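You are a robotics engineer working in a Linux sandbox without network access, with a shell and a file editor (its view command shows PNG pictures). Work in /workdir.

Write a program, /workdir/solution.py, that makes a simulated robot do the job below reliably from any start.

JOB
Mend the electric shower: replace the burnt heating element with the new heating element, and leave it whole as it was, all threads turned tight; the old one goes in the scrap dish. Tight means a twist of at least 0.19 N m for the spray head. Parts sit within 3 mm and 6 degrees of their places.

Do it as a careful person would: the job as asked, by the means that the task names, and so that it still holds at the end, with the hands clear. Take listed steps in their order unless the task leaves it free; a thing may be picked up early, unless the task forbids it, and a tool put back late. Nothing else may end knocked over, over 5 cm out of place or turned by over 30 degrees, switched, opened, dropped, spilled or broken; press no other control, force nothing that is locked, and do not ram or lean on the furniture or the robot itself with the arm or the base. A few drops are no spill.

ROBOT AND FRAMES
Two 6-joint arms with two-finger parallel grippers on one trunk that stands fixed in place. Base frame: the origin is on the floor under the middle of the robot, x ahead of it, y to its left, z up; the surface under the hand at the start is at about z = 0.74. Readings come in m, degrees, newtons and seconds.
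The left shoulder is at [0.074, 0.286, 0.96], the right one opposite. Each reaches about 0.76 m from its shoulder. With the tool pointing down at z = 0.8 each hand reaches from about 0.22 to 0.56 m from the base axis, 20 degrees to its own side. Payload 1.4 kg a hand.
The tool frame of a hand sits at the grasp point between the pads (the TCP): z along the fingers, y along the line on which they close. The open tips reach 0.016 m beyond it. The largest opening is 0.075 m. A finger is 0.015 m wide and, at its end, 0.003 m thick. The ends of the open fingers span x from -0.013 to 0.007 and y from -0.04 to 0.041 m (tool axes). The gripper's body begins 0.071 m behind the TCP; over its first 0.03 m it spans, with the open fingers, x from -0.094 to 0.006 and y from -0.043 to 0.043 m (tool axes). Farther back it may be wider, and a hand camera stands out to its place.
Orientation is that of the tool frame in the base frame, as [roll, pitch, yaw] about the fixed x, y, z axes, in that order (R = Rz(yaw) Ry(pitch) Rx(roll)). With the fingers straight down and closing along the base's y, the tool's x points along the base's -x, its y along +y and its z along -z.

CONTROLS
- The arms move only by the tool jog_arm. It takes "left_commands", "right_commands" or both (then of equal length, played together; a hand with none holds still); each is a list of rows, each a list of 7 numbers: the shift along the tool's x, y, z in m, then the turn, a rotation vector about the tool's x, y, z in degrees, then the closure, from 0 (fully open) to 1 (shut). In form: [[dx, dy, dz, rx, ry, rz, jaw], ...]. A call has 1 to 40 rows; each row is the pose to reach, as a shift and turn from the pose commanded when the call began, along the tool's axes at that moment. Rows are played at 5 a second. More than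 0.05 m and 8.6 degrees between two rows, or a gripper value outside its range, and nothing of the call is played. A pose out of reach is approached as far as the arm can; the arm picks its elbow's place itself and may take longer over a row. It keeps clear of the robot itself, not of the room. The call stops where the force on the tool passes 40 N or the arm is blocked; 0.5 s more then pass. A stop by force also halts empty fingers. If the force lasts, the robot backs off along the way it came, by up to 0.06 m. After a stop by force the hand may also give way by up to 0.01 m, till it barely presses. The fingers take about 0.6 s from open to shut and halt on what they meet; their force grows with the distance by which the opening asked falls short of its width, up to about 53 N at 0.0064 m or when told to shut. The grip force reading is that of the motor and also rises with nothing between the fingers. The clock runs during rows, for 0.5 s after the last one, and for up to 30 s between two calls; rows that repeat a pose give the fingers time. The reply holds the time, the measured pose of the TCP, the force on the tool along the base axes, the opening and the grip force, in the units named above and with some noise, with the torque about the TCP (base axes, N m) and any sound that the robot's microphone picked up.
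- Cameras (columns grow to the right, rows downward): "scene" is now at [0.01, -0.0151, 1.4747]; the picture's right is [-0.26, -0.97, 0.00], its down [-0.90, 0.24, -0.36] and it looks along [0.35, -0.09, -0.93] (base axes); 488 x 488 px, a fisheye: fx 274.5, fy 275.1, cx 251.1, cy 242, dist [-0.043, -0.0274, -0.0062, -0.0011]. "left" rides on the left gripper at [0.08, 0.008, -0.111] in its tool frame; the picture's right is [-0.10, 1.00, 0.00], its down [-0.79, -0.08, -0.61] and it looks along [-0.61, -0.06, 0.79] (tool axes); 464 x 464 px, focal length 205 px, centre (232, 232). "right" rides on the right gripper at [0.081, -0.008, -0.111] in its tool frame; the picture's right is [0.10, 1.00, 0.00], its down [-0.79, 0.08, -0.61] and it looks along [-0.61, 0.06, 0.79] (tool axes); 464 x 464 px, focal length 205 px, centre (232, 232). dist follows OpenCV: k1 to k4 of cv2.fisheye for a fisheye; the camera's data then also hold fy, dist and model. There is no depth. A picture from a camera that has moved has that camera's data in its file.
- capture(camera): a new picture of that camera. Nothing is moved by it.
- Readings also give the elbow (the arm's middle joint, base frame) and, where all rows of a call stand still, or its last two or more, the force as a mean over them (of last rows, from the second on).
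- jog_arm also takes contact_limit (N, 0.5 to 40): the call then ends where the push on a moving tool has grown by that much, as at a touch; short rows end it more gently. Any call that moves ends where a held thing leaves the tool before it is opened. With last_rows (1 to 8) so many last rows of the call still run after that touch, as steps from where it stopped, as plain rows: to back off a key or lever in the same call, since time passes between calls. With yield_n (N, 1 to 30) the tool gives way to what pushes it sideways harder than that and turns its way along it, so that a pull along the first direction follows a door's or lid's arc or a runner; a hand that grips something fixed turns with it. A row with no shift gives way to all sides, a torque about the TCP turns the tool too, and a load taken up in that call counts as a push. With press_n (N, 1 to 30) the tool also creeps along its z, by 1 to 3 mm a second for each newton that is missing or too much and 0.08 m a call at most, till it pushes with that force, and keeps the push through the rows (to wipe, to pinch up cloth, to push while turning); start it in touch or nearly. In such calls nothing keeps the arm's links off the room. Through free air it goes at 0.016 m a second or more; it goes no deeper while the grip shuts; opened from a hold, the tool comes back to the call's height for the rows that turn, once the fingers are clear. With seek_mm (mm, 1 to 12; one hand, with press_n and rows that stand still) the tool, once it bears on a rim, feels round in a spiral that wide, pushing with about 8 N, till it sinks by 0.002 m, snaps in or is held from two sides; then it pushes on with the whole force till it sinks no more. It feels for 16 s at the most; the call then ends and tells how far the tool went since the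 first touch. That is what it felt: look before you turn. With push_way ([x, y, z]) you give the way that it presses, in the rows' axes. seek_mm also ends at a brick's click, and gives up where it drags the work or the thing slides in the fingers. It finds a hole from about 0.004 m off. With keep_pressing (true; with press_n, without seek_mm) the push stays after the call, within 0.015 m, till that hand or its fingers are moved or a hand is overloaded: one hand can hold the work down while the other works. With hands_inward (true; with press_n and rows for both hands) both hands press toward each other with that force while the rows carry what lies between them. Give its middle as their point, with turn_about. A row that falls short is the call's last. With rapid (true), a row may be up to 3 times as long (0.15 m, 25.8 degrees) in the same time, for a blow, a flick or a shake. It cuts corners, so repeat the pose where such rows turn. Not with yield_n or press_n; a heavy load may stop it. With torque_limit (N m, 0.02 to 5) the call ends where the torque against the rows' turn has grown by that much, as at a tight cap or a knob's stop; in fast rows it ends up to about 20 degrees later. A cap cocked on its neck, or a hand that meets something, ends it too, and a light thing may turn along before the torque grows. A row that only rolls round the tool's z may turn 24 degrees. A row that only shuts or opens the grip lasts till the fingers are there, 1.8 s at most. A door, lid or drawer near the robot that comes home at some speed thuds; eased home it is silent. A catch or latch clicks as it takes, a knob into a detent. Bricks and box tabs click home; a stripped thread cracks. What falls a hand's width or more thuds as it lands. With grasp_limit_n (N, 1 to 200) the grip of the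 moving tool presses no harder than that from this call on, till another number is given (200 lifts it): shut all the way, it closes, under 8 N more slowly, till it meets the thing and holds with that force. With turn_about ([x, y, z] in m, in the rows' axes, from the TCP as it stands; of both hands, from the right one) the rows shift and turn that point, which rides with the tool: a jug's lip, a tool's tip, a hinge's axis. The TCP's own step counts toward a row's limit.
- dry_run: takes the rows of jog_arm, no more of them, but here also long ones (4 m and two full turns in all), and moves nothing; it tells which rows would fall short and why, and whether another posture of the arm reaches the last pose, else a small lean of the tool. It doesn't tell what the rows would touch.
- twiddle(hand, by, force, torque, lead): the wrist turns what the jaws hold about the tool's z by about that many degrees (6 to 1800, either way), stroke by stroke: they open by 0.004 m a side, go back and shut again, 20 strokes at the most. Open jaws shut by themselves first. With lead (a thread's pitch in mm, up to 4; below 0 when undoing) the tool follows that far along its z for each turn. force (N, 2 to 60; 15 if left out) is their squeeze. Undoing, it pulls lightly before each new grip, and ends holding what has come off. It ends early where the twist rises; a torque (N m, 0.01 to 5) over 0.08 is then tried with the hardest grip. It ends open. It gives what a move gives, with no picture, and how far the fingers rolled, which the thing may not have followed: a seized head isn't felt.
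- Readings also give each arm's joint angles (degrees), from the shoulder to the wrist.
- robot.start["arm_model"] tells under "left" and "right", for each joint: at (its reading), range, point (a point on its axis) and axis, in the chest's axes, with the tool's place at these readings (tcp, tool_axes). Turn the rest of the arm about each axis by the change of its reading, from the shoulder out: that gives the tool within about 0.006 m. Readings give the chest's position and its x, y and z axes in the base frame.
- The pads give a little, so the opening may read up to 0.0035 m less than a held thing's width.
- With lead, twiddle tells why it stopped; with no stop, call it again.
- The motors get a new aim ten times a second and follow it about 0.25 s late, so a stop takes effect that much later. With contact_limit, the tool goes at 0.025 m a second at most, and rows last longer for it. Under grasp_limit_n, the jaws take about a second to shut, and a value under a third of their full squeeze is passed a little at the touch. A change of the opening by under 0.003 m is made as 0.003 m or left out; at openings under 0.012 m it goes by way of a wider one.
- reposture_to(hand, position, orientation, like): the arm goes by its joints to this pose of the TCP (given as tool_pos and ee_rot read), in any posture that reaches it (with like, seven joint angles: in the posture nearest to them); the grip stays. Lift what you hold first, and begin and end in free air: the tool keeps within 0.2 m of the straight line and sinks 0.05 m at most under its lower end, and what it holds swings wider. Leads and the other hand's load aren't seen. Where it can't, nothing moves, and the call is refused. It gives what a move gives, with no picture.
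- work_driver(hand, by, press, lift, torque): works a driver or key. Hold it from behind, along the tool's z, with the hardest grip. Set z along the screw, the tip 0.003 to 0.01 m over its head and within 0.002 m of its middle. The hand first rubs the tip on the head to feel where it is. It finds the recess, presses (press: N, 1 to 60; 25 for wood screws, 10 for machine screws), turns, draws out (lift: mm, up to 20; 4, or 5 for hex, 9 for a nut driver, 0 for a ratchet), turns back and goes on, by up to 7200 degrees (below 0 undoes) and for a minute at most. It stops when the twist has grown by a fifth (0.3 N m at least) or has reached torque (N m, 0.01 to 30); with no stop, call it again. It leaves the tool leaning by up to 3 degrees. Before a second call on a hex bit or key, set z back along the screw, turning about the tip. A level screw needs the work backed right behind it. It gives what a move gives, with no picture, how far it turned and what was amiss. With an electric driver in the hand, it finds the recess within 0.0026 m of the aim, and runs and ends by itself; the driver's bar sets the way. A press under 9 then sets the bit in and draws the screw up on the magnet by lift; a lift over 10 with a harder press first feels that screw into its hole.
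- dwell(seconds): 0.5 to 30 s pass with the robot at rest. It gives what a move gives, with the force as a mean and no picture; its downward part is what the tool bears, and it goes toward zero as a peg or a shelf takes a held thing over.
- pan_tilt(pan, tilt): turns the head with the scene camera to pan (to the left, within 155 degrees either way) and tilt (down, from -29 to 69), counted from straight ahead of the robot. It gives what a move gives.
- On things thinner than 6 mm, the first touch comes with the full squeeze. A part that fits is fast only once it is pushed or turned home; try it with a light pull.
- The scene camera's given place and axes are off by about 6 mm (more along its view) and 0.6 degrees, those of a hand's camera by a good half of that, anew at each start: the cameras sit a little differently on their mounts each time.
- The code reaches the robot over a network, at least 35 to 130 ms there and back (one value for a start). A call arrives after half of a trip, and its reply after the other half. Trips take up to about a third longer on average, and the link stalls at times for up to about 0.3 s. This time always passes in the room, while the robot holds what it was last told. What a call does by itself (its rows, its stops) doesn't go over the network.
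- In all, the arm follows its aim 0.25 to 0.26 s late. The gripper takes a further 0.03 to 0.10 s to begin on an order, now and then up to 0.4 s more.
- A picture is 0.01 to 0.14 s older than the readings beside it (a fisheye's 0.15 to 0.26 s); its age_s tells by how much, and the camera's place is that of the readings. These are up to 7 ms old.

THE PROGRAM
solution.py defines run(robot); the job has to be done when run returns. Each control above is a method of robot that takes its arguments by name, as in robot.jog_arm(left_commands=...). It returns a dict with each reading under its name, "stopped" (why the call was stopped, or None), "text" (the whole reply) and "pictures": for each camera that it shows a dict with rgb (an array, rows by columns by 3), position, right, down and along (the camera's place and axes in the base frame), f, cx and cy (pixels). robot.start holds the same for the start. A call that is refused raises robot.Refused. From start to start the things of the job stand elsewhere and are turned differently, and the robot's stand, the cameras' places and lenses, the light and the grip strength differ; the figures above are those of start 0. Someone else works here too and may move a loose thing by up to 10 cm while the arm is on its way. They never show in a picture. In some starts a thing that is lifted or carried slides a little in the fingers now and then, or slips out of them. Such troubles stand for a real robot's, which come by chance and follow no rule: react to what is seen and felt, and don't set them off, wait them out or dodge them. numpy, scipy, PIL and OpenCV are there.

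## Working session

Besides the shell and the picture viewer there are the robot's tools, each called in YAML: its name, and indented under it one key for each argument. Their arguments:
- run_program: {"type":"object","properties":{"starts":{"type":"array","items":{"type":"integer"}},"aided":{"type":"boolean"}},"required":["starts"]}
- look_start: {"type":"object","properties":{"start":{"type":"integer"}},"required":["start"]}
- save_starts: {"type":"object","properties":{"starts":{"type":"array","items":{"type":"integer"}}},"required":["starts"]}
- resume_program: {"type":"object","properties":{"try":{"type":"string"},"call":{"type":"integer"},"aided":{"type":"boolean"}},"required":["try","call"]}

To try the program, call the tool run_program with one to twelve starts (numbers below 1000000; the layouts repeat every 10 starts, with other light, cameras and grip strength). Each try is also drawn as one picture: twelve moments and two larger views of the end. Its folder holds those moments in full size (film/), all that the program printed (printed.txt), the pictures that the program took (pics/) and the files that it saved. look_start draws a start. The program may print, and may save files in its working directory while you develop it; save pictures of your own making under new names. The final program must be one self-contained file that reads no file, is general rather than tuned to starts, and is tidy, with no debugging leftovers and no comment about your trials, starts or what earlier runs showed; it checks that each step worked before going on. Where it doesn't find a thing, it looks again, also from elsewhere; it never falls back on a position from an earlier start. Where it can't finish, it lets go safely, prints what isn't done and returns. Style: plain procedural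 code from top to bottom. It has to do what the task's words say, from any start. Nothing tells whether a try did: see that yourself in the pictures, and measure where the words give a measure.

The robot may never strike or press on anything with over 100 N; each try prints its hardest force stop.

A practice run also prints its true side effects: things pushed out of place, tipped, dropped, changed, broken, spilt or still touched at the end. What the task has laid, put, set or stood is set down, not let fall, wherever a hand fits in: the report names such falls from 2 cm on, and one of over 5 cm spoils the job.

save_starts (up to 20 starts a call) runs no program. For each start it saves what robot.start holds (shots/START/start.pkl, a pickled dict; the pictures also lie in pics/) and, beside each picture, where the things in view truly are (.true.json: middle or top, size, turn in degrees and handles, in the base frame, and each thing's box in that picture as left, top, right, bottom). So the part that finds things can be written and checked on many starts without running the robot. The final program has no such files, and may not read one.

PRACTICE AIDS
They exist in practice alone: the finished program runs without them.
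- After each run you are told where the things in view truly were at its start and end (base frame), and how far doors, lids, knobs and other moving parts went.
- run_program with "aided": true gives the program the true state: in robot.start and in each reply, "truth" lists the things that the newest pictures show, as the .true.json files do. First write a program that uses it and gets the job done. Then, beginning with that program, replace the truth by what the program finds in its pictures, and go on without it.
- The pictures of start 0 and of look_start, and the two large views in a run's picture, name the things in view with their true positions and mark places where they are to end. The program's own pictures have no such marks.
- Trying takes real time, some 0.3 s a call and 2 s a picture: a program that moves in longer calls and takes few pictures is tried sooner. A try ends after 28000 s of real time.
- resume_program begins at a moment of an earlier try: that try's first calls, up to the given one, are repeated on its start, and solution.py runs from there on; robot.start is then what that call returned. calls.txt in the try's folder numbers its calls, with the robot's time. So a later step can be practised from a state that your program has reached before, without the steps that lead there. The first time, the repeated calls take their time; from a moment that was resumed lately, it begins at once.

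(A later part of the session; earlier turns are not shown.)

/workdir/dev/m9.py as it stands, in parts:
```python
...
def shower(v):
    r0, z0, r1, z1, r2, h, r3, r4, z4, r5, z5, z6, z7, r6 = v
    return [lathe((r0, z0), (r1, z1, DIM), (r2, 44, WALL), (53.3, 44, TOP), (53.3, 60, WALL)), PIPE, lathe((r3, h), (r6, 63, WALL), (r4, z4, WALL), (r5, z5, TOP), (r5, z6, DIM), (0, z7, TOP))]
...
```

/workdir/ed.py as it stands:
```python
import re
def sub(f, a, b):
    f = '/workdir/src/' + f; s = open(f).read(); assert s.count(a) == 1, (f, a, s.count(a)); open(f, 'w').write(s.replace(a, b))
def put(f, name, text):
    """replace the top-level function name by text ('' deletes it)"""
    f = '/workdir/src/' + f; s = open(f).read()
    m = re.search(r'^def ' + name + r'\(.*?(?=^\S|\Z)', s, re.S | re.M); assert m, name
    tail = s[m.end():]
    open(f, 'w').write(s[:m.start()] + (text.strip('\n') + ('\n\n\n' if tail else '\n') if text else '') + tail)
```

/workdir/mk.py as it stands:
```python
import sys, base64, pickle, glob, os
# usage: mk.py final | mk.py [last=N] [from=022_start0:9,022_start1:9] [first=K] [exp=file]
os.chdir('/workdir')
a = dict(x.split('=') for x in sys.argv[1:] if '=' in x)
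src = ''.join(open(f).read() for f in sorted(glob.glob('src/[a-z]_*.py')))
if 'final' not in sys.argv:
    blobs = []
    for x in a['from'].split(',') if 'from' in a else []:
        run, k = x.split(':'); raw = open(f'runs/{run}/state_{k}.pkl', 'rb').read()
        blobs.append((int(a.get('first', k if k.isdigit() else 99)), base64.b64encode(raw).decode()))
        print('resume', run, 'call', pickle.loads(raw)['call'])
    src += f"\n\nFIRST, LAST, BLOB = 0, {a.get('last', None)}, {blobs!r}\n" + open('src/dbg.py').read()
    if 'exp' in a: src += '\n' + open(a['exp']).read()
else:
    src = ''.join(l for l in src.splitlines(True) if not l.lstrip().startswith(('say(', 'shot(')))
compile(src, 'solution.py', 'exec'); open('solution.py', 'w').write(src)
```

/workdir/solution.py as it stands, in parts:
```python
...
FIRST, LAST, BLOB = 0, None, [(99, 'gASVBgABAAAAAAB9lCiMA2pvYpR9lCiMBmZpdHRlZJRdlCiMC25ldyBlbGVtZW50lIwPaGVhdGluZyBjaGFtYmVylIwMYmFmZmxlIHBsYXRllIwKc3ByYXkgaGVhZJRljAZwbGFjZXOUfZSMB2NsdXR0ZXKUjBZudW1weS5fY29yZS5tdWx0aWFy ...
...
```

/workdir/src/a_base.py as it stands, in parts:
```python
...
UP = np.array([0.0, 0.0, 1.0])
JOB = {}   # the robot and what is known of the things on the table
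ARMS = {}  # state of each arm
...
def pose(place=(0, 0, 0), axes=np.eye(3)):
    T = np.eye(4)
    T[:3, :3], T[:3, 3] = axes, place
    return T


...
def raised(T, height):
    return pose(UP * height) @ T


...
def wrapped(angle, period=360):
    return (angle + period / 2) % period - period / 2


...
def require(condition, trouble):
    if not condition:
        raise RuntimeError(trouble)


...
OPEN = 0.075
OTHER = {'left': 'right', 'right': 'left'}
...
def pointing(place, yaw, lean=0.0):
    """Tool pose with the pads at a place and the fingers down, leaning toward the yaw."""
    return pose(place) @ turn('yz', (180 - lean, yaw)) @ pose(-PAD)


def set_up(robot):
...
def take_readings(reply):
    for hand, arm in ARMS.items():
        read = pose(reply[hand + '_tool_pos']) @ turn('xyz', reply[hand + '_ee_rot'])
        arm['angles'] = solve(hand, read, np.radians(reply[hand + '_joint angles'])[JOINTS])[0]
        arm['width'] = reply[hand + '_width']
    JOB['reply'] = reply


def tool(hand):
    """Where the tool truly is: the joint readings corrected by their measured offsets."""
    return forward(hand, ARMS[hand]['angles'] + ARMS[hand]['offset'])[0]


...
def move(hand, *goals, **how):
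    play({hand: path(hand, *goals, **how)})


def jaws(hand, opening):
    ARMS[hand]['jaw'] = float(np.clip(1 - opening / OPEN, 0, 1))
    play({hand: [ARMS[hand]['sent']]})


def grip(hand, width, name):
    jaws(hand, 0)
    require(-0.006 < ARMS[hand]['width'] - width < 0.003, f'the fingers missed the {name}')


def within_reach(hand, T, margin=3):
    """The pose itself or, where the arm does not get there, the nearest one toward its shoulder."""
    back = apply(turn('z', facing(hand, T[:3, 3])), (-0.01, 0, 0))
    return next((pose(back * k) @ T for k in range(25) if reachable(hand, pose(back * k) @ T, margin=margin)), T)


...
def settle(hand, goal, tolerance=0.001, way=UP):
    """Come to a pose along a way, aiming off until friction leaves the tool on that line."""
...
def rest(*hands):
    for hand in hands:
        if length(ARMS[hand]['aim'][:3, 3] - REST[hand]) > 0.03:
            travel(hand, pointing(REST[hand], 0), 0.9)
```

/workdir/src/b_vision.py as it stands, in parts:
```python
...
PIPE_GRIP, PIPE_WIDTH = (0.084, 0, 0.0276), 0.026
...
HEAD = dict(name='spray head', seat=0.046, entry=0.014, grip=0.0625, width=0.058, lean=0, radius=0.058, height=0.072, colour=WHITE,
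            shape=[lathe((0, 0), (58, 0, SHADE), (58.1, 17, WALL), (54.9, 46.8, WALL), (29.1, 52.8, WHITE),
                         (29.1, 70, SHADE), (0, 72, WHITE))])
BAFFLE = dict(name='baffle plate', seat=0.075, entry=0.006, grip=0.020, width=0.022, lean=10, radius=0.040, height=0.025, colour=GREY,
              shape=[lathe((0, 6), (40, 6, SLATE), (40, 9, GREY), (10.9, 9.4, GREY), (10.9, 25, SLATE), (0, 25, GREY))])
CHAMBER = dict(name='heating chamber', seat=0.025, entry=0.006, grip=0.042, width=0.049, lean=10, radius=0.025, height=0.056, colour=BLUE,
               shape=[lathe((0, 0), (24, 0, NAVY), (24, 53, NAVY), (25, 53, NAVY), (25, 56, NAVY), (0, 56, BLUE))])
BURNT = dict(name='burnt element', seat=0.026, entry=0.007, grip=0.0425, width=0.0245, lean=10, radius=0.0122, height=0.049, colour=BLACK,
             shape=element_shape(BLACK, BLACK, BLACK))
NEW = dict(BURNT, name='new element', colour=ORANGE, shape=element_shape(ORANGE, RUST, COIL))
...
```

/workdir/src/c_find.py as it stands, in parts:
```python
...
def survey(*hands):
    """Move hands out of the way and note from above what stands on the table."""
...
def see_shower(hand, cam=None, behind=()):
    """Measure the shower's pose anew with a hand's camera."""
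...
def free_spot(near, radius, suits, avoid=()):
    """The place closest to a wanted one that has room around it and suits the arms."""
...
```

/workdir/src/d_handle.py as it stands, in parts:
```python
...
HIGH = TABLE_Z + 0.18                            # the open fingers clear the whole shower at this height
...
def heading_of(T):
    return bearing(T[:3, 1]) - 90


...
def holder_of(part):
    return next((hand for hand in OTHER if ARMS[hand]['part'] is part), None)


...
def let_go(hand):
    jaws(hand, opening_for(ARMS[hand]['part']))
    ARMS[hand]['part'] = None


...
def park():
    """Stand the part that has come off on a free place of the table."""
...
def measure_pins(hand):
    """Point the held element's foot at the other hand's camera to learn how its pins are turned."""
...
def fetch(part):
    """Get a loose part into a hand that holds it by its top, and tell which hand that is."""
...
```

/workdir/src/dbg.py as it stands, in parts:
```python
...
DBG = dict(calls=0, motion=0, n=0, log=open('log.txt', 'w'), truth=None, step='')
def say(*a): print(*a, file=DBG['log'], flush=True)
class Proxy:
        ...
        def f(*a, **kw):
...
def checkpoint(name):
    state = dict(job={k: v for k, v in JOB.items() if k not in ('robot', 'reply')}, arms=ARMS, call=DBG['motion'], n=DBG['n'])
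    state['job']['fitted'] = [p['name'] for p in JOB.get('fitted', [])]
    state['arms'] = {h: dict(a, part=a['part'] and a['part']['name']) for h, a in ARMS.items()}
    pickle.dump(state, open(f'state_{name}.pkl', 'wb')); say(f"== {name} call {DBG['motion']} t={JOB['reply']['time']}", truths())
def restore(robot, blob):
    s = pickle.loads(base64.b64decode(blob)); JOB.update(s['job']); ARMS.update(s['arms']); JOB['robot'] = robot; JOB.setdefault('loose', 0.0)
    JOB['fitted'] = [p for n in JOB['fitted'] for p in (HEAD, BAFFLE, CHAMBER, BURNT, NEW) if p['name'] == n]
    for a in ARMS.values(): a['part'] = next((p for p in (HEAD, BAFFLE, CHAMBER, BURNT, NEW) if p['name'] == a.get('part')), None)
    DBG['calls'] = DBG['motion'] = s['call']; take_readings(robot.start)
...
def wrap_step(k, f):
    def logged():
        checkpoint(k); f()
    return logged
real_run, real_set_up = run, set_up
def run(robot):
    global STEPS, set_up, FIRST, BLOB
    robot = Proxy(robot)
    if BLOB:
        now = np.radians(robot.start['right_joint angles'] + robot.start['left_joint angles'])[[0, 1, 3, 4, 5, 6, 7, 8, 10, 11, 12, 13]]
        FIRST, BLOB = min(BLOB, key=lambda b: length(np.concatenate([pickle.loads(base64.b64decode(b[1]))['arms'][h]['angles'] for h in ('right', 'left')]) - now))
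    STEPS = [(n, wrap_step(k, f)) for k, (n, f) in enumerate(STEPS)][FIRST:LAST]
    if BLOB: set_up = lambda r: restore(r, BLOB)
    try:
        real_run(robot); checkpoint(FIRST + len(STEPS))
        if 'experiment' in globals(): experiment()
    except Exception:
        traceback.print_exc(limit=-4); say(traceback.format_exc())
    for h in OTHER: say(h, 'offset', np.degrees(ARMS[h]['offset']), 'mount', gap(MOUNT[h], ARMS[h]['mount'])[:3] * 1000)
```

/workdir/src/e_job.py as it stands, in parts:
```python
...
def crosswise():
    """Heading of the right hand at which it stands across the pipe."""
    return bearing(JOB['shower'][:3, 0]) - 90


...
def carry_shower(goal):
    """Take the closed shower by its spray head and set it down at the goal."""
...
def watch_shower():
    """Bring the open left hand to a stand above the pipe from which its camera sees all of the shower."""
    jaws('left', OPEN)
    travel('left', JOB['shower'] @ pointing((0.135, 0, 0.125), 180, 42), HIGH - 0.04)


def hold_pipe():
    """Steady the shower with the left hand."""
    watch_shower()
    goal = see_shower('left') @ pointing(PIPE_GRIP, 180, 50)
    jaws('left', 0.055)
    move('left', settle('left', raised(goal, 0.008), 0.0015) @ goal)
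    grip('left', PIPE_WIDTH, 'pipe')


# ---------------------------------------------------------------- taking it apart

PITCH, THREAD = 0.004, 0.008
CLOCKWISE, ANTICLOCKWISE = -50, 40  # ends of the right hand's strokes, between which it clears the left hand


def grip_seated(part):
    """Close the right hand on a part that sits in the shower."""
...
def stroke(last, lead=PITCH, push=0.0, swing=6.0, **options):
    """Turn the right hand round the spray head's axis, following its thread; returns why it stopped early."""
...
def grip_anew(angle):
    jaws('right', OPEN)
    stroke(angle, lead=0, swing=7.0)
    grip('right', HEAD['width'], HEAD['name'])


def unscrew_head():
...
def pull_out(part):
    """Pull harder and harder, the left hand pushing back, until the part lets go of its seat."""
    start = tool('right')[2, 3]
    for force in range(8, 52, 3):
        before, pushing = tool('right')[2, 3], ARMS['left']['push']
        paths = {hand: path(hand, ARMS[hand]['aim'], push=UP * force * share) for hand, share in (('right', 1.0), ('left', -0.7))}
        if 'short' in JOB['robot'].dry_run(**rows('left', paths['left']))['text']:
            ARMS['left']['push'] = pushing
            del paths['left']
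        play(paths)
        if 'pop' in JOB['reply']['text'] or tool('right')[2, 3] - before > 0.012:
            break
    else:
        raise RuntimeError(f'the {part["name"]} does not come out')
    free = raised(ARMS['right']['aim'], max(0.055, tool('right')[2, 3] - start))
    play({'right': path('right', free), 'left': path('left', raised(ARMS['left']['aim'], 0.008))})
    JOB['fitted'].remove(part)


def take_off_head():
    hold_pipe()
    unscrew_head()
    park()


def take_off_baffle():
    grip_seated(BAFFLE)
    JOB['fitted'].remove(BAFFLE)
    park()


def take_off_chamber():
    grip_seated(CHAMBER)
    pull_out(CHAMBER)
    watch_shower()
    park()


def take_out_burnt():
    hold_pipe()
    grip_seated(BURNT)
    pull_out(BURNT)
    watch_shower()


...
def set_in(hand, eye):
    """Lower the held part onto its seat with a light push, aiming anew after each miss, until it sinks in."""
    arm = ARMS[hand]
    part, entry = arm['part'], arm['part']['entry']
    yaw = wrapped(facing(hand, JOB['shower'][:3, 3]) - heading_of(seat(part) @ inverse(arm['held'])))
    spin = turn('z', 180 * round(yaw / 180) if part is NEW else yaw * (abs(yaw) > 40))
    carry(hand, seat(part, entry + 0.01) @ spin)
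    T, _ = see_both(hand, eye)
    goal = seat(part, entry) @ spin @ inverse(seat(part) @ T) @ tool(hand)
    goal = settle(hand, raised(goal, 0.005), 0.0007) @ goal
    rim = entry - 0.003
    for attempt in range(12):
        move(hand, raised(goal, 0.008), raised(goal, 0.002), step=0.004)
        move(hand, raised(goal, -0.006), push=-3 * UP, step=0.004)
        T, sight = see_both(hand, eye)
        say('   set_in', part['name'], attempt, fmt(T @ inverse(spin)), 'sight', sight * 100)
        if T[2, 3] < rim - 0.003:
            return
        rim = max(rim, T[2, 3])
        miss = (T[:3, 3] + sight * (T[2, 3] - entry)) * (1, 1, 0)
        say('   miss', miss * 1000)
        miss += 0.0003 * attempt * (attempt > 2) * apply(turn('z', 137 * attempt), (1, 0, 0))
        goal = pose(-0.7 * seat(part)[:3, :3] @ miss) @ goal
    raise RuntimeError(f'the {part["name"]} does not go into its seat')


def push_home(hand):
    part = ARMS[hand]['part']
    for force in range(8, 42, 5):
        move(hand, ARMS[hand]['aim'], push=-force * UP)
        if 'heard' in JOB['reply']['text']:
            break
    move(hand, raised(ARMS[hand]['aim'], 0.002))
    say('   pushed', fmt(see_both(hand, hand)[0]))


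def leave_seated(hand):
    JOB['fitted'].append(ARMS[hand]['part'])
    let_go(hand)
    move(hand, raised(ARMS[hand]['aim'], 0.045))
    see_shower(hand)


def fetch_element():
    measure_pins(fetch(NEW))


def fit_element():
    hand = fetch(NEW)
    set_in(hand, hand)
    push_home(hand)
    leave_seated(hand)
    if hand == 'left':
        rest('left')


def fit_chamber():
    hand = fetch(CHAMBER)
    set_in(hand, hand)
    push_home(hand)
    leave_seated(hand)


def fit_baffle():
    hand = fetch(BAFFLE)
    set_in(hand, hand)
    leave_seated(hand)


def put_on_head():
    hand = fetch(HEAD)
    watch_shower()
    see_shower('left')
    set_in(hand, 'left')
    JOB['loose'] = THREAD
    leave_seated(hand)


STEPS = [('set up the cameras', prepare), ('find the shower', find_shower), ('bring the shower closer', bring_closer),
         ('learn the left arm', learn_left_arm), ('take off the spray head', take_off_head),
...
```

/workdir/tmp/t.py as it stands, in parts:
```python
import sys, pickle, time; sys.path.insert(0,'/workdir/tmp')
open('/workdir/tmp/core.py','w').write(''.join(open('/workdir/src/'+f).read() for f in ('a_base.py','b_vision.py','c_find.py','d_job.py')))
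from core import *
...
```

```bash
cd /workdir && cp -r src tmp/src_v2 && cat > tmp/e1.py <<'EOF'
from ed import *
put('e_job.py', 'hold_pipe', '''def hold_pipe():
    """Steady the shower with the left hand."""
    if ARMS['left']['jaw'] == 1:
        return
    watch_shower()
    goal = see_shower('left') @ pointing(PIPE_GRIP, 180, 50)
    jaws('left', 0.055)
    move('left', settle('left', raised(goal, 0.008), 0.0015) @ goal)
    grip('left', PIPE_WIDTH, 'pipe')
''')
put('e_job.py', 'take_off_head', '''def put_aside(part):
    """Stand a part that has come off on the table; if it has slipped from the fingers, see where it is."""
    if holder_of(part) is None:
        fetch(part)
    park()


def take_off_head():
    if HEAD in JOB['fitted']:
        hold_pipe()
        unscrew_head()
    put_aside(HEAD)
''')
put('e_job.py', 'take_off_baffle', '''def take_off_baffle():
    if BAFFLE in JOB['fitted']:
        grip_seated(BAFFLE)
        JOB['fitted'].remove(BAFFLE)
    put_aside(BAFFLE)
''')
put('e_job.py', 'take_off_chamber', '''def take_off_chamber():
    if CHAMBER in JOB['fitted']:
        pull_out(CHAMBER)
    put_aside(CHAMBER)
''')
put('e_job.py', 'take_out_burnt', '')
sub('e_job.py', '''    start = tool('right')[2, 3]
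    for force in range(8, 52, 3):''', '''    hold_pipe()
    grip_seated(part)
    start = tool('right')[2, 3]
    for force in range(8, 52, 3):''')
sub('e_job.py', '''    JOB['fitted'].remove(part)

''', '''    JOB['fitted'].remove(part)
    watch_shower()

''')
put('e_job.py', 'push_home', '''def push_home(hand):
    """Push the part harder and harder until it snaps in."""
    part = ARMS[hand]['part']
    for force in range(8, 48, 5):
        if 'snap' in JOB['heard']:
            break
        move(hand, ARMS[hand]['aim'], push=-force * UP)
    move(hand, raised(ARMS[hand]['aim'], 0.002))
    require('snap' in JOB['heard'], f'the {part["name"]} does not snap in')
''')
sub('a_base.py', "    JOB['reply'] = reply\n", "    JOB['reply'] = reply\n    JOB['heard'] += ' '.join(line for line in reply['text'].splitlines() if line.startswith('heard'))\n")
sub('a_base.py', "    JOB['robot'] = robot\n", "    JOB.update(robot=robot, heard='')\n")
sub('dbg.py', "JOB.setdefault('loose', 0.0)", "JOB.setdefault('loose', 0.0); JOB.setdefault('heard', '')")
sub('e_job.py', "    rim = entry - 0.003\n", "    rim, JOB['heard'] = entry - 0.003, ''\n")
sub('e_job.py', "        if T[2, 3] < rim - 0.003:\n", "        if T[2, 3] < rim - 0.003 or 'snap' in JOB['heard']:\n")
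put('e_job.py', 'fetch_element', '')
put('e_job.py', 'fit_element', '')
put('e_job.py', 'fit_chamber', '')
put('e_job.py', 'fit_baffle', '')
put('e_job.py', 'put_on_head', '''def fit_part(part):
    """Put a loose part into its seat in the shower."""
    if part in JOB['fitted']:
        return
    hand = fetch(part)
    rest(OTHER[hand])
    if part is NEW:
        measure_pins(hand)
    if part is HEAD:
        watch_shower()
        see_shower('left')
        JOB['loose'] = THREAD
    set_in(hand, 'left' if part is HEAD else hand)
    if part in (NEW, CHAMBER):
        push_home(hand)
    leave_seated(hand)


def twist_tight():
    """Turn on in small steps until the spray head resists with the full twist; tells whether it does."""
    for angle in np.arange(wrapped(heading_of(tool('right')) - crosswise()) - 2, CLOCKWISE - 8, -2):
        stroke(angle, push=-2)
        if JOB['reply']['right_torque'][2] > TIGHT:
            return True
    return False


def screw_on_head():
    hold_pipe()
    grip_seated(HEAD)
    for _ in range(14):
        stopped = stroke(CLOCKWISE, push=-2, swing=6 if JOB['loose'] > 0.0015 else 3, torque_limit=0.25)
        if (stopped or JOB['reply']['right_torque'][2] > 0.25) and twist_tight():
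            break
        grip_anew(ANTICLOCKWISE)
    else:
        raise RuntimeError('the spray head does not get tight')
    say('   loose', JOB['loose'] * 1000)
    require(JOB['loose'] < 0.002, 'the spray head has jammed on its thread')
    move('right', ARMS['right']['aim'])
    let_go('right')
    move('right', raised(ARMS['right']['aim'], 0.04))
    watch_shower()


def put_back():
    """Return the shower to where it stood, or as near as there is room."""
    home = JOB['home']

    def suits(place):
        pipe = place[:2] + 0.1 * home[:2, 0]
        return np.linalg.norm(JOB['clutter'] - pipe, axis=1).min(initial=1) > 0.025

    survey('left', 'right')
    carry_shower(pose(free_spot(home[:3, 3], 0.07, suits), home[:3, :3]))
''')
sub('e_job.py', "PITCH, THREAD = 0.004, 0.008\n", "PITCH, THREAD = 0.004, 0.008\nTIGHT = 0.48                        # N m: well over the twist asked for, as the wrist's friction is in the reading\n")
s = open('src/e_job.py').read(); s = s[:s.index('STEPS = [')] + '''# ---------------------------------------------------------------- the job

STEPS = [('set up the cameras', prepare),
         ('find the shower', find_shower),
         ('bring the shower closer', bring_closer),
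         ('learn the left arm', learn_left_arm),
         ('take off the spray head', take_off_head),
         ('take off the baffle plate', take_off_baffle),
         ('take off the heating chamber', take_off_chamber),
         ('pull out the burnt element', partial(pull_out, BURNT)),
         ('lay the burnt element in the dish', scrap),
         ('fit the new element', partial(fit_part, NEW)),
         ('fit the heating chamber', partial(fit_part, CHAMBER)),
         ('fit the baffle plate', partial(fit_part, BAFFLE)),
         ('put on the spray head', partial(fit_part, HEAD)),
         ('screw the spray head tight', screw_on_head),
         ('put the shower back', put_back),
         ('take the hands away', partial(rest, 'left', 'right'))]


def get_clear():
    """After trouble: keep what is truly held, let go of the rest and lift the hands."""
    for hand in ('right', 'left'):
        arm = ARMS[hand]
        move(hand, arm['aim'])
        if arm['part'] is None or arm['part'] in JOB['fitted'] or abs(arm['width'] - arm['part']['width']) > 0.006:
            arm['part'] = None
            jaws(hand, OPEN)
        if arm['aim'][2, 3] < HIGH - 0.05:
            move(hand, within_reach(hand, raised(arm['aim'], HIGH - 0.04 - arm['aim'][2, 3])), step=0.015)


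def run(robot):
    set_up(robot)
    for name, step in STEPS:
        for attempt in range(3):
            try:
                if attempt:
                    get_clear()
                step()
                break
            except (RuntimeError, robot.Refused) as trouble:
                print(f'Trouble with the step "{name}": {trouble}')
                say('TROUBLE', name, trouble)
        else:
            return
'''; open('src/e_job.py', 'w').write(s)
sub('dbg.py', "        checkpoint(k); f()\n", "        DBG['tries'] = DBG.get('tries', []) + [k]; checkpoint(k if DBG['tries'].count(k) == 1 else f\"{k}r{DBG['tries'].count(k)}\"); f()\n")
sub('dbg.py', "real_run(robot); checkpoint(FIRST + len(STEPS))", "real_run(robot); checkpoint('end')")
EOF
python3 - < tmp/e1.py; grep -n "heard" runs/026_start1/log.txt | cut -c150-260; python3 mk.py from=028_start1:14 first=13
```

```text
heard: snap
rd: snap
resume 028_start1 call 316
```

resume_program:
  try: "028_start1"
  call: 316
  aided: true

```text
start 1: the program ran to its end; ended at 580 s after 90 calls; force stops 0; side effects: none; picture: runs/031_start1/film.png
truly, at the start (base frame, m): electric shower middle [0.499, -0.131, 0.77], turned -97.0 degrees; new heating element middle [0.526, -0.285, 0.752], turned -91.0 degrees; spray head middle [0.497, -0.148, 0.822], turned -97.0 degrees; scrap dish top [0.508, 0.172, 0.744], turned -88.0 degrees; card holder middle [0.457, -0.311, 0.747], turned -88.0 degrees; scrap dish middle [0.508, 0.172, 0.752], turned -88.0 degrees
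truly, at the end (base frame, m): electric shower middle [0.495, -0.13, 0.77], turned -97.0 degrees; spray head middle [0.493, -0.148, 0.822], turned -50.0 degrees; burnt heating element middle [0.516, 0.181, 0.757], turned -45.0 degrees; scrap dish top [0.508, 0.172, 0.744], turned -88.0 degrees; card holder middle [0.457, -0.311, 0.747], turned -88.0 degrees; scrap dish middle [0.508, 0.172, 0.752], turned -88.0 degrees
Trouble with the step "put the shower back": a move was stopped: stopped in row 5 (right hand): the held thing left the tool; the commanded pose is now the measured one
```

```bash
cd /workdir && grep -vE "grip_anew" runs/031_start1/log.txt | sed -E 's/baffle pl[^|]*\|//; s/\| burnt.*//; s/ p\[[^]]*\]//; s/t. \[0.7[^]]*\]//g' | cut -c1-230 | tail -48
```

```text
  #367 t528 screw_on_head/twist_tight/stroke r n1 lag[-1.9  0.3  2.4][-0.   0.1  2.7] F[1.4, 2.8, 1.3] T[0.05, -0.19, 0.22] w0.0571 
  #368 t529 screw_on_head/twist_tight/stroke r n1 lag[-2.2  0.1  2. ][-0.2  0.3  2.8] F[-0.6, -0.4, 0.1] T[0.08, -0.15, 0.3] w0.0571 
  #369 t530 screw_on_head/twist_tight/stroke r n1 lag[-2.3  0.2  1.9][-0.1  0.3  3. ] F[-1.9, 0.7, -0.1] T[0.05, -0.17, 0.32] w0.0571 
  #370 t530 screw_on_head/twist_tight/stroke r n1 lag[-2.3  0.4  2. ][-0.1  0.3  3.1] F[-1.2, 0.4, 1.2] T[0.05, -0.15, 0.31] w0.0571 
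  #371 t531 screw_on_head/twist_tight/stroke r n1 lag[-2.6  0.1  1.7][-0.1  0.4  3.1] F[-1.1, -1.3, 1.0] T[0.24, -0.04, 0.35] w0.0571 
  #372 t532 screw_on_head/twist_tight/stroke r n1 lag[-2.8  0.8  1.7][0.1 0.3 3.1] F[-0.1, 1.2, 1.2] T[0.01, -0.04, 0.34] w0.0571 
  #373 t533 screw_on_head/twist_tight/stroke r n1 lag[-2.8  0.6  1.5][-0.1  0.3  4.1] F[-0.6, 0.7, -0.1] T[0.13, -0.1, 0.52] w0.0571 
   loose 0.0
  #374 t533 screw_on_head r n1 lag[-3.4 -0.8 -3.3][-0.5  0.5  4. ] F[-2.7, -1.0, 0.2] T[0.15, -0.09, 0.52] w0.0571 
  #375 t534 screw_on_head/let_go/jaws r n1 lag[-1.8 -0.4 -3.3][-0.2  0.5  0.8] F[-0.6, -0.5, 0.9] T[-0.06, 0.01, -0.01] w0.0749 
  #376 t535 screw_on_head r n2 lag[ 0.5 -0.9 -4.6][-0.   0.2  0.7] F[0.0, -1.1, -0.4] T[-0.01, -0.02, 0.01] w0.0749 
  #377 t536 screw_on_head/watch_shower/jaws l n1 lag[ 0.5  1.3 -0.3][ 0.5 -0.6 -0.2] F[-0.5, -0.3, 0.2] T[-0.01, -0.01, 0.03] w0.0749 
  #378 t538 screw_on_head/watch_shower/travel l n7 lag[-0.1  0.6  1.5][ 0.2 -0.5 -0. ] F[0.1, 0.0, 0.9] T[0.01, 0.03, 0.0] w0.0749 
== 14 call 378 t=538.3 electric  [0.377, -0.024, 0.77] y-65.0  | spray hea [0.385, -0.041, 0.822] y-17.0  
  #379 t542 survey/rest/travel l n14 lag[-2.8 -1.6  1.4][ 0.2 -0.4 -0.2] F[-1.2, -1.3, -1.7] T[0.02, 0.01, 0.0] w0.0749 
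  #380 t544 survey/rest/travel r n11 lag[ 1.6 -1.1 -4.5][0.  0.7 0.2] F[1.1, -0.3, -0.6] T[-0.05, -0.07, -0.03] w0.0749 
   dish [498. 169. 744.] [126.  96.]
  #382 t546 put_back/carry_shower/jaws r n1 lag[ 2.1 -1.3 -4.6][-0.1  0.7  0.2] F[0.4, 1.1, -1.5] T[0.01, 0.02, 0.02] w0.0749 
  #383 t548 put_back/carry_shower/travel r n12 lag[1.3 0.3 4.6][ 0.4 -0.2  0. ] F[0.8, 1.1, 0.7] T[-0.05, 0.01, -0.03] w0.0749 
v3 put_back/carry_shower/see_shower share 0.53 [367.9 -39.5 741.5] yaw115.6 tilt[-0.1 -0.5]
  #385 t550 put_back/carry_shower/settle r n2 lag[ 1.6 -0.6  3.8][ 0.5 -0.2  0.2] F[0.5, 0.6, 0.0] T[0.02, 0.02, 0.0] w0.0749 
  #386 t551 put_back/carry_shower r n1 lag[ 0.3 -0.9  0.9][0.2 0.3 0.4] F[0.5, 0.8, 0.1] T[-0.03, 0.07, -0.01] w0.0749 
  #387 t553 carry_shower/grip/jaws r n1 lag[ 0.1 -0.9 -0.7][0.2 0.3 0.4] F[0.4, -1.0, 1.6] T[0.1, 0.07, 0.05] w0.0571 
  #388 t555 put_back/carry_shower r n13 lag[-84.3  84.8   1.6][ 0.2 -0.8 24.3] F[1.1, 0.5, 0.5] T[-0.01, 0.01, 0.0] w0.0 stopped in row 5 (right hand): the held thing left the tool; the commanded pose is now the measured one
TROUBLE put the shower back a move was stopped: stopped in row 5 (right hand): the held thing left the tool; the commanded pose is now the measured one
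  #389 t556 get_clear r n1 lag[-0.  -0.1 -0.2][-0.1 -0.1 -0. ] F[-0.7, 0.0, -1.3] T[0.02, 0.0, -0.02] w0.0 
  #390 t557 get_clear/jaws r n1 lag[ 0.2  0.2 -0.5][ 0.1 -0.1  0.1] F[0.3, -0.5, 0.8] T[-0.01, 0.02, 0.0] w0.0749 
  #391 t558 get_clear l n1 lag[-2.3 -1.8  1.3][ 0.2 -0.5 -0.4] F[-0.1, 0.7, -0.1] T[-0.02, -0.02, 0.01] w0.0749 
  #392 t559 get_clear/jaws l n1 lag[-2.3 -1.8  1.3][ 0.2 -0.5 -0.4] F[0.0, 0.8, -0.7] T[0.01, -0.02, 0.01] w0.0749 
== 14r2 call 392 t=558.7 electric  [0.377, -0.033, 0.77] y-65.0  | spray hea [0.384, -0.05, 0.822] y-17.0  
  #393 t562 survey/rest/travel r n12 lag[ 0.6 -0.5 -2.7][0.1 0.1 0.2] F[-0.9, 0.8, -0.9] T[0.01, -0.08, -0.01] w0.0749 
   dish [498. 169. 744.] [126.  96.]
  #395 t563 put_back/carry_shower/jaws r n1 lag[ 1.  -0.6 -2.8][ 0.1 -0.   0.2] F[1.6, 0.9, 0.0] T[0.01, -0.02, 0.02] w0.0749 
  #396 t566 put_back/carry_shower/travel r n12 lag[-0.   0.6  4.4][ 0.4 -0.2 -0.1] F[-0.7, -0.7, 0.8] T[-0.03, 0.0, 0.05] w0.0749 
v4 put_back/carry_shower/see_shower share 0.53 [367.1 -48.3 741.2] yaw115.8 tilt[-0.1 -0.5]
  #398 t568 put_back/carry_shower/settle r n2 lag[-1.   1.2 -0.4][-0.1  0.3 -0.2] F[1.0, 1.2, 0.5] T[-0.02, 0.03, 0.01] w0.0749 
  #399 t568 put_back/carry_shower r n1 lag[0.5 1.  3.4][ 0.3 -0.2 -0.3] F[1.7, 0.6, 0.6] T[0.01, 0.04, -0.02] w0.0749 
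  #400 t570 carry_shower/grip/jaws r n1 lag[ 0.2 -0.   0.2][ 0.2 -0.2 -0. ] F[0.1, -0.5, 0.3] T[-0.1, -0.02, -0.03] w0.0571 
  #401 t573 put_back/carry_shower r n12 lag[-0.9  0.6 -8.4][0.  0.4 0.4] F[4.2, 1.8, -2.8] T[0.0, 0.02, 0.02] w0.0571 
  #402 t574 put_back/carry_shower r n4 lag[-0.9 -0.4 -1.2][-0.1  0.7  0.2] F[1.5, 1.3, 1.9] T[0.02, -0.15, 0.0] w0.0571 
  #403 t575 put_back/carry_shower/jaws r n1 lag[-1.1 -0.3 -1.3][-0.1  0.8  0. ] F[1.9, 0.3, -0.8] T[-0.04, 0.04, 0.06] w0.0749 
  #404 t576 put_back/carry_shower r n2 lag[ 0.3 -0.3 -3.5][ 0.2  0.4 -0.1] F[6.1, 2.2, 0.8] T[-0.04, 0.03, -0.04] w0.0749 
v5 put_back/carry_shower/see_shower share 0.65 [ 478.  -148.4  741.6] yaw82.6 tilt[-0.3 -0.1]
== 15 call 404 t=576.4 electric  [0.495, -0.13, 0.77] y-97.0  | spray hea [0.493, -0.148, 0.822] y-50.0  
  #406 t580 rest/travel r n10 lag[ 0.8 -0.1 -2.7][-0.1 -0.1 -0. ] F[0.4, -0.4, -0.3] T[-0.02, -0.03, -0.01] w0.0749 
== end call 406 t=580.0 electric  [0.495, -0.13, 0.77] y-97.0  | spray hea [0.493, -0.148, 0.822] y-50.0  
left offset [ 2.  -1.2  1.6  0.1  1.   1. ] mount [-4.6  1.6  5.2]
right offset [-0.2 -0.2  1.4  3.1 -0.1  1.2] mount [-4.2 -0.7 -0. ]
```

```bash
cd /workdir && grep -vE "grip_anew" runs/031_start1/log.txt | grep -E "screw_on_head/stroke|twist" | sed -E 's/ p\[[^]]*\]//' | cut -c1-330 | sed -n 7,12p; python3 - <<'EOF'
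from ed import *
sub('e_job.py', "    move('right', ARMS['right']['aim'])\n    let_go('right')", "    let_go('right')")
EOF
python3 mk.py
```

```text
  #357 t506 screw_on_head/stroke r n15 lag[-2.1  3.6  2.9][0.5 0.2 0.8] F[3.4, 0.5, 2.4] T[0.03, 0.15, 0.1] w0.0571 
  #361 t516 screw_on_head/stroke r n15 lag[-1.7  4.   2.4][0.5 0.4 0.9] F[1.1, 1.4, 1.6] T[-0.03, 0.05, 0.04] w0.0571 
  #365 t526 screw_on_head/stroke r n30 lag[-2.8  1.2  1.4][-2.1 -1.4 48.7] F[0.8, 1.6, 0.2] T[-0.11, -0.08, -0.15] w0.0571 stopped in row 15 (right hand): the torque grew by the amount asked; the commanded pose is now the measured one
  #366 t527 screw_on_head/twist_tight/stroke r n1 lag[-2.2  0.3  1.9][-0.   0.2  1.6] F[0.9, 1.4, 3.0] T[-0.06, 0.01, 0.16] w0.0571 
  #367 t528 screw_on_head/twist_tight/stroke r n1 lag[-1.9  0.3  2.4][-0.   0.1  2.7] F[1.4, 2.8, 1.3] T[0.05, -0.19, 0.22] w0.0571 
  #368 t529 screw_on_head/twist_tight/stroke r n1 lag[-2.2  0.1  2. ][-0.2  0.3  2.8] F[-0.6, -0.4, 0.1] T[0.08, -0.15, 0.3] w0.0571 
```

run_program:
  starts: [0,1,2,3,4,5,6,7,8,9]
  aided: true

```text
start 0: the program ran to its end; ended at 560 s after 375 calls; force stops 0; side effects: none; picture: runs/032_start0/film.png
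truly, at the start (base frame, m): electric shower middle [0.537, -0.132, 0.77], turned -80.0 degrees; new heating element middle [0.512, -0.335, 0.771], turned -67.0 degrees; spray head middle [0.54, -0.15, 0.822], turned -80.0 degrees; scrap dish top [0.483, 0.173, 0.744], turned -76.0 degrees; card holder middle [0.512, -0.335, 0.747], turned -67.0 degrees; scrap dish middle [0.483, 0.173, 0.752], turned -76.0 degrees
truly, at the end (base frame, m): electric shower middle [0.529, -0.133, 0.77], turned -80.0 degrees; spray head middle [0.532, -0.15, 0.822], turned -1.0 degrees; burnt heating element middle [0.491, 0.182, 0.757], turned -42.0 degrees; scrap dish top [0.483, 0.173, 0.744], turned -76.0 degrees; card holder middle [0.508, -0.335, 0.747], turned -67.0 degrees; scrap dish middle [0.483, 0.173, 0.752], turned -76.0 degrees
truly, parts that move: kitchen light switch slides from 0 (shut) to 4 (open) mm: -0 at the start, -0 to -0 on the way, -0 at the end
Trouble with the step "take off the spray head": a move was stopped: stopped in row 17 (right hand): the held thing left the tool; the commanded pose is now the measured one

start 1: the program ran to its end; ended at 362 s after 284 calls; force stops 1, the hardest at 46 N; side effects: wj element is still touched; picture: runs/032_start1/film.png
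truly, at the start (base frame, m): electric shower middle [0.499, -0.131, 0.77], turned -97.0 degrees; new heating element middle [0.526, -0.285, 0.752], turned -91.0 degrees; spray head middle [0.497, -0.148, 0.822], turned -97.0 degrees; scrap dish top [0.508, 0.172, 0.744], turned -88.0 degrees; card holder middle [0.457, -0.311, 0.747], turned -88.0 degrees; scrap dish middle [0.508, 0.172, 0.752], turned -88.0 degrees
truly, at the end (base frame, m): electric shower middle [0.378, -0.022, 0.77], turned -70.0 degrees; baffle plate middle [0.323, -0.4, 0.752], turned -112.0 degrees; new heating element middle [0.453, 0.007, 0.843], turned -38.0 degrees; heating chamber middle [0.251, -0.117, 0.768], turned -30.0 degrees; spray head middle [0.293, -0.243, 0.776], turned -1.0 degrees; burnt heating element middle [0.502, 0.174, 0.757], turned -33.0 degrees; scrap dish top [0.505, 0.174, 0.744], turned -84.0 degrees; scrap dish middle [0.505, 0.174, 0.752], turned -84.0 degrees; card holder middle [0.471, -0.305, 0.747], turned -88.0 degrees; leaflet middle [0.805, -0.145, 0.873], turned -96.0 degrees
truly, parts that move: kitchen light switch slides from 0 (shut) to 4 (open) mm: -0 at the start, -0 to -0 on the way, -0 at the end
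Trouble with the step "take off the heating chamber": a move was stopped: stopped in row 2 (left hand): the force on the tool passed its limit at 46 N (the readings are from after the stop); the commanded pose is now the measured one
Trouble with the step "fit the new element": the fingers missed the new element
Trouble with the step "fit the new element": the fingers missed the new element
Trouble with the step "fit the new element": the fingers missed the new element

start 2: the program ran to its end; ended at 294 s after 199 calls; force stops 0; side effects: none; picture: runs/032_start2/film.png
truly, at the start (base frame, m): electric shower middle [0.514, -0.123, 0.77], turned -72.0 degrees; new heating element middle [0.494, -0.371, 0.771], turned -103.0 degrees; spray head middle [0.52, -0.14, 0.822], turned -72.0 degrees; scrap dish top [0.525, 0.112, 0.744], turned -111.0 degrees; card holder middle [0.494, -0.371, 0.747], turned -103.0 degrees; scrap dish middle [0.525, 0.112, 0.752], turned -111.0 degrees
truly, at the end (base frame, m): electric shower middle [0.365, -0.012, 0.77], turned -68.0 degrees; baffle plate middle [0.306, -0.402, 0.752], turned -112.0 degrees; new heating element middle [0.494, -0.371, 0.771], turned -103.0 degrees; heating chamber middle [0.262, -0.11, 0.768], turned -47.0 degrees; spray head middle [0.274, -0.249, 0.776], turned -2.0 degrees; burnt heating element middle [0.51, 0.105, 0.757], turned -51.0 degrees; scrap dish top [0.525, 0.112, 0.744], turned -111.0 degrees; card holder middle [0.494, -0.371, 0.747], turned -103.0 degrees; scrap dish middle [0.525, 0.112, 0.752], turned -111.0 degrees
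Trouble with the step "lay the burnt element in the dish": the burnt element is not where it was
Trouble with the step "lay the burnt element in the dish": the burnt element is not to be found
Trouble with the step "lay the burnt element in the dish": the burnt element is not to be found

start 3: the program ran to its end; ended at 297 s after 232 calls; force stops 0; side effects: wj element old was dropped, not set down; picture: runs/032_start3/film.png
truly, at the start (base frame, m): electric shower middle [0.504, -0.083, 0.77], turned -94.0 degrees; new heating element middle [0.464, -0.263, 0.771], turned -89.0 degrees; spray head middle [0.503, -0.101, 0.822], turned -94.0 degrees; scrap dish top [0.486, 0.239, 0.744], turned -64.0 degrees; card holder middle [0.464, -0.263, 0.747], turned -89.0 degrees; scrap dish middle [0.486, 0.239, 0.752], turned -64.0 degrees
truly, at the end (base frame, m): electric shower middle [0.423, -0.088, 0.77], turned -35.0 degrees; baffle plate middle [0.308, -0.406, 0.752], turned -113.0 degrees; new heating element middle [0.464, -0.263, 0.771], turned -89.0 degrees; heating chamber middle [0.273, -0.116, 0.768], turned -47.0 degrees; spray head middle [0.278, -0.255, 0.776], turned -3.0 degrees; burnt heating element middle [0.437, -0.099, 0.791], turned -31.0 degrees; scrap dish top [0.486, 0.239, 0.744], turned -64.0 degrees; card holder middle [0.464, -0.263, 0.747], turned -89.0 degrees; scrap dish middle [0.486, 0.239, 0.752], turned -64.0 degrees; leaflet middle [0.833, -0.1, 0.873], turned -91.0 degrees
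truly, parts that move: kitchen light switch slides from 0 (shut) to 4 (open) mm: -0 at the start, -0 to -0 on the way, -0 at the end
Trouble with the step "pull out the burnt element": a move was stopped: stopped in row 1 (right hand): the held thing left the tool; the commanded pose is now the measured one
Trouble with the step "pull out the burnt element": a move was stopped: stopped in row 2 (right hand): the held thing left the tool; the commanded pose is now the measured one
Trouble with the step "pull out the burnt element": the left hand does not see the shower where it was

start 4: the program ran to its end; ended at 315 s after 257 calls; force stops 0; side effects: wj shower is still touched; picture: runs/032_start4/film.png
truly, at the start (base frame, m): electric shower middle [0.518, -0.066, 0.77], turned -108.0 degrees; new heating element middle [0.417, -0.336, 0.752], turned 77.0 degrees; spray head middle [0.513, -0.083, 0.822], turned -108.0 degrees; scrap dish top [0.476, 0.182, 0.744], turned -101.0 degrees; card holder middle [0.51, -0.271, 0.747], turned -104.0 degrees; scrap dish middle [0.476, 0.182, 0.752], turned -101.0 degrees
truly, at the end (base frame, m): electric shower middle [0.383, -0.006, 0.773], turned -64.0 degrees; new heating element middle [0.417, -0.336, 0.752], turned 77.0 degrees; heating chamber middle [0.27, -0.109, 0.768], turned -42.0 degrees; spray head middle [0.281, -0.251, 0.776], turned -1.0 degrees; burnt heating element middle [0.39, -0.019, 0.797], turned -60.0 degrees; scrap dish top [0.476, 0.182, 0.744], turned -101.0 degrees; scrap dish middle [0.476, 0.182, 0.752], turned -101.0 degrees; card holder middle [0.51, -0.271, 0.747], turned -104.0 degrees; leaflet middle [0.817, -0.104, 0.873], turned -92.0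 degrees
Trouble with the step "pull out the burnt element": a move was stopped: stopped in row 2 (right hand): the held thing left the tool; the commanded pose is now the measured one
Trouble with the step "pull out the burnt element": a move was stopped: stopped in row 2 (right hand): the held thing left the tool; the commanded pose is now the measured one
Trouble with the step "pull out the burnt element": a move was stopped: stopped in row 2 (right hand): the held thing left the tool; the commanded pose is now the measured one

start 5: the program ran to its end; ended at 296 s after 206 calls; force stops 0; side effects: none; picture: runs/032_start5/film.png
truly, at the start (base frame, m): electric shower middle [0.493, -0.101, 0.77], turned -110.0 degrees; new heating element middle [0.497, -0.357, 0.771], turned -100.0 degrees; spray head middle [0.487, -0.117, 0.822], turned -110.0 degrees; scrap dish top [0.505, 0.119, 0.744], turned -93.0 degrees; scrap dish middle [0.505, 0.119, 0.752], turned -93.0 degrees; card holder middle [0.497, -0.357, 0.747], turned -100.0 degrees
truly, at the end (base frame, m): electric shower middle [0.373, -0.02, 0.77], turned -64.0 degrees; baffle plate middle [0.302, -0.404, 0.752], turned -112.0 degrees; new heating element middle [0.497, -0.357, 0.771], turned -100.0 degrees; heating chamber middle [0.266, -0.112, 0.768], turned -49.0 degrees; spray head middle [0.274, -0.253, 0.776], turned -2.0 degrees; burnt heating element middle [0.493, 0.111, 0.757], turned -48.0 degrees; scrap dish top [0.505, 0.119, 0.744], turned -93.0 degrees; card holder middle [0.497, -0.357, 0.747], turned -100.0 degrees; scrap dish middle [0.505, 0.119, 0.752], turned -93.0 degrees; kitchen light switch middle [0.85, -0.469, 0.9], slid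 to -0.0 (shut 0.0, open 0.004)
truly, parts that move: kitchen light switch slides from 0 (shut) to 4 (open) mm: -0 at the start, -0 to -0 on the way, -0 at the end
Trouble with the step "lay the burnt element in the dish": the burnt element is not where it was
Trouble with the step "lay the burnt element in the dish": the burnt element is not where it was
Trouble with the step "lay the burnt element in the dish": the burnt element is not to be found

start 6: the program ran to its end; ended at 463 s after 337 calls; force stops 0; side effects: none; picture: runs/032_start6/film.png
truly, at the start (base frame, m): electric shower middle [0.502, 0.048, 0.77], turned -88.0 degrees; new heating element middle [0.549, -0.175, 0.752], turned 57.0 degrees; spray head middle [0.502, 0.03, 0.822], turned -88.0 degrees; scrap dish top [0.475, 0.285, 0.744], turned -84.0 degrees; card holder middle [0.443, -0.194, 0.747], turned -93.0 degrees; scrap dish middle [0.475, 0.285, 0.752], turned -84.0 degrees
truly, at the end (base frame, m): electric shower middle [0.368, -0.041, 0.77], turned -73.0 degrees; baffle plate middle [0.2, -0.44, 0.752], turned -112.0 degrees; new heating element middle [0.373, -0.058, 0.791], turned -71.0 degrees; heating chamber middle [0.373, -0.058, 0.793], turned -53.0 degrees; spray head middle [0.264, -0.255, 0.776], turned -4.0 degrees; burnt heating element middle [0.474, 0.29, 0.757], turned -91.0 degrees; scrap dish top [0.475, 0.285, 0.744], turned -84.0 degrees; scrap dish middle [0.475, 0.285, 0.752], turned -84.0 degrees; card holder middle [0.443, -0.194, 0.747], turned -93.0 degrees
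truly, parts that move: kitchen light switch slides from 0 (shut) to 4 (open) mm: -0 at the start, -0 to -0 on the way, -0 at the end
Trouble with the step "fit the new element": a place is out of reach of the right hand
Trouble with the step "fit the new element": the fingers missed the new element
Trouble with the step "fit the heating chamber": a move was stopped: out of reach
Trouble with the step "fit the baffle plate": the baffle plate is not where it was
Trouble with the step "fit the baffle plate": a move was stopped: out of reach
Trouble with the step "fit the baffle plate": a move was stopped: out of reach

start 7: the program ran to its end; ended at 418 s after 307 calls; force stops 0; side effects: wj element is still touched; picture: runs/032_start7/film.png
truly, at the start (base frame, m): electric shower middle [0.508, -0.085, 0.77], turned -103.0 degrees; new heating element middle [0.488, -0.265, 0.771], turned -115.0 degrees; spray head middle [0.505, -0.102, 0.822], turned -103.0 degrees; scrap dish top [0.482, 0.206, 0.744], turned -78.0 degrees; card holder middle [0.488, -0.265, 0.747], turned -115.0 degrees; scrap dish middle [0.482, 0.206, 0.752], turned -78.0 degrees
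truly, at the end (base frame, m): electric shower middle [0.478, 0.226, 0.785], turned -33.0 degrees; new heating element middle [0.388, -0.03, 0.812], turned -64.0 degrees; heating chamber middle [0.268, -0.105, 0.768], turned -47.0 degrees; spray head middle [0.281, -0.244, 0.776], turned -1.0 degrees; burnt heating element middle [0.488, 0.211, 0.806], turned -29.0 degrees; scrap dish top [0.487, 0.219, 0.744], turned -77.0 degrees; card holder middle [0.485, -0.264, 0.747], turned -116.0 degrees; scrap dish middle [0.487, 0.219, 0.752], turned -77.0 degrees; leaflet middle [0.823, 0.066, 0.873], turned -87.0 degrees
truly, parts that move: kitchen light switch slides from 0 (shut) to 4 (open) mm: -0 at the start, -0 to -0 on the way, -0 at the end
Trouble with the step "take off the spray head": a move was stopped: stopped in row 5 (right hand): the held thing left the tool; the commanded pose is now the measured one
Trouble with the step "pull out the burnt element": a move was stopped: stopped in row 2 (right hand): the held thing left the tool; the commanded pose is now the measured one
Trouble with the step "fit the new element": the right hand does not see the shower where it was
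Trouble with the step "fit the new element": the right hand does not see the shower where it was
Trouble with the step "fit the new element": the right hand does not see the shower where it was

start 8: the program ran to its end; ended at 541 s after 396 calls; force stops 0; side effects: wj spray is still touched; picture: runs/032_start8/film.png
truly, at the start (base frame, m): electric shower middle [0.503, -0.029, 0.77], turned -105.0 degrees; new heating element middle [0.361, -0.157, 0.752], turned -30.0 degrees; spray head middle [0.498, -0.047, 0.822], turned -105.0 degrees; scrap dish top [0.479, 0.195, 0.744], turned -90.0 degrees; scrap dish middle [0.479, 0.195, 0.752], turned -90.0 degrees; card holder middle [0.501, -0.256, 0.747], turned -87.0 degrees
truly, at the end (base frame, m): electric shower middle [0.37, -0.02, 0.77], turned -67.0 degrees; heating chamber middle [0.376, -0.037, 0.793], turned -51.0 degrees; spray head middle [0.375, -0.032, 0.844], turned 6.0 degrees; burnt heating element middle [0.473, 0.192, 0.757], turned -41.0 degrees; scrap dish middle [0.479, 0.195, 0.752], turned -90.0 degrees; card holder middle [0.501, -0.256, 0.747], turned -87.0 degrees; leaflet middle [0.822, -0.037, 0.873], turned -93.0 degrees
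truly, parts that move: kitchen light switch slides from 0 (shut) to 4 (open) mm: -0 at the start, -0 to -0 on the way, -0 at the end
Trouble with the step "fit the new element": a place is out of reach of the right hand
Trouble with the step "fit the heating chamber": a move was stopped: out of reach
Trouble with the step "put on the spray head": the spray head does not go into its seat
Trouble with the step "put on the spray head": the left hand does not see the shower where it was
Trouble with the step "put on the spray head": the left hand does not see the shower where it was

start 9: the program ran to its end; ended at 279 s after 199 calls; force stops 0; side effects: none; picture: runs/032_start9/film.png
truly, at the start (base frame, m): electric shower middle [0.513, -0.078, 0.77], turned -102.0 degrees; new heating element middle [0.473, -0.317, 0.771], turned -67.0 degrees; spray head middle [0.509, -0.095, 0.822], turned -102.0 degrees; scrap dish top [0.505, 0.179, 0.744], turned -69.0 degrees; card holder middle [0.473, -0.317, 0.747], turned -67.0 degrees; scrap dish middle [0.505, 0.179, 0.752], turned -69.0 degrees
truly, at the end (base frame, m): electric shower middle [0.381, -0.009, 0.77], turned -71.0 degrees; baffle plate middle [0.333, -0.4, 0.752], turned -111.0 degrees; new heating element middle [0.473, -0.317, 0.771], turned -67.0 degrees; heating chamber middle [0.284, -0.107, 0.768], turned -46.0 degrees; spray head middle [0.298, -0.247, 0.776], turned 3.0 degrees; burnt heating element middle [0.515, 0.184, 0.757], turned -47.0 degrees; scrap dish top [0.505, 0.179, 0.744], turned -69.0 degrees; card holder middle [0.473, -0.317, 0.747], turned -67.0 degrees; scrap dish middle [0.505, 0.179, 0.752], turned -69.0 degrees
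truly, parts that move: kitchen light switch slides from 0 (shut) to 4 (open) mm: -0 at the start, -0 to -0 on the way, -0 at the end
Trouble with the step "fit the new element": the new element is not to be found
Trouble with the step "fit the new element": the new element is not to be found
Trouble with the step "fit the new element": the new element is not to be found
```

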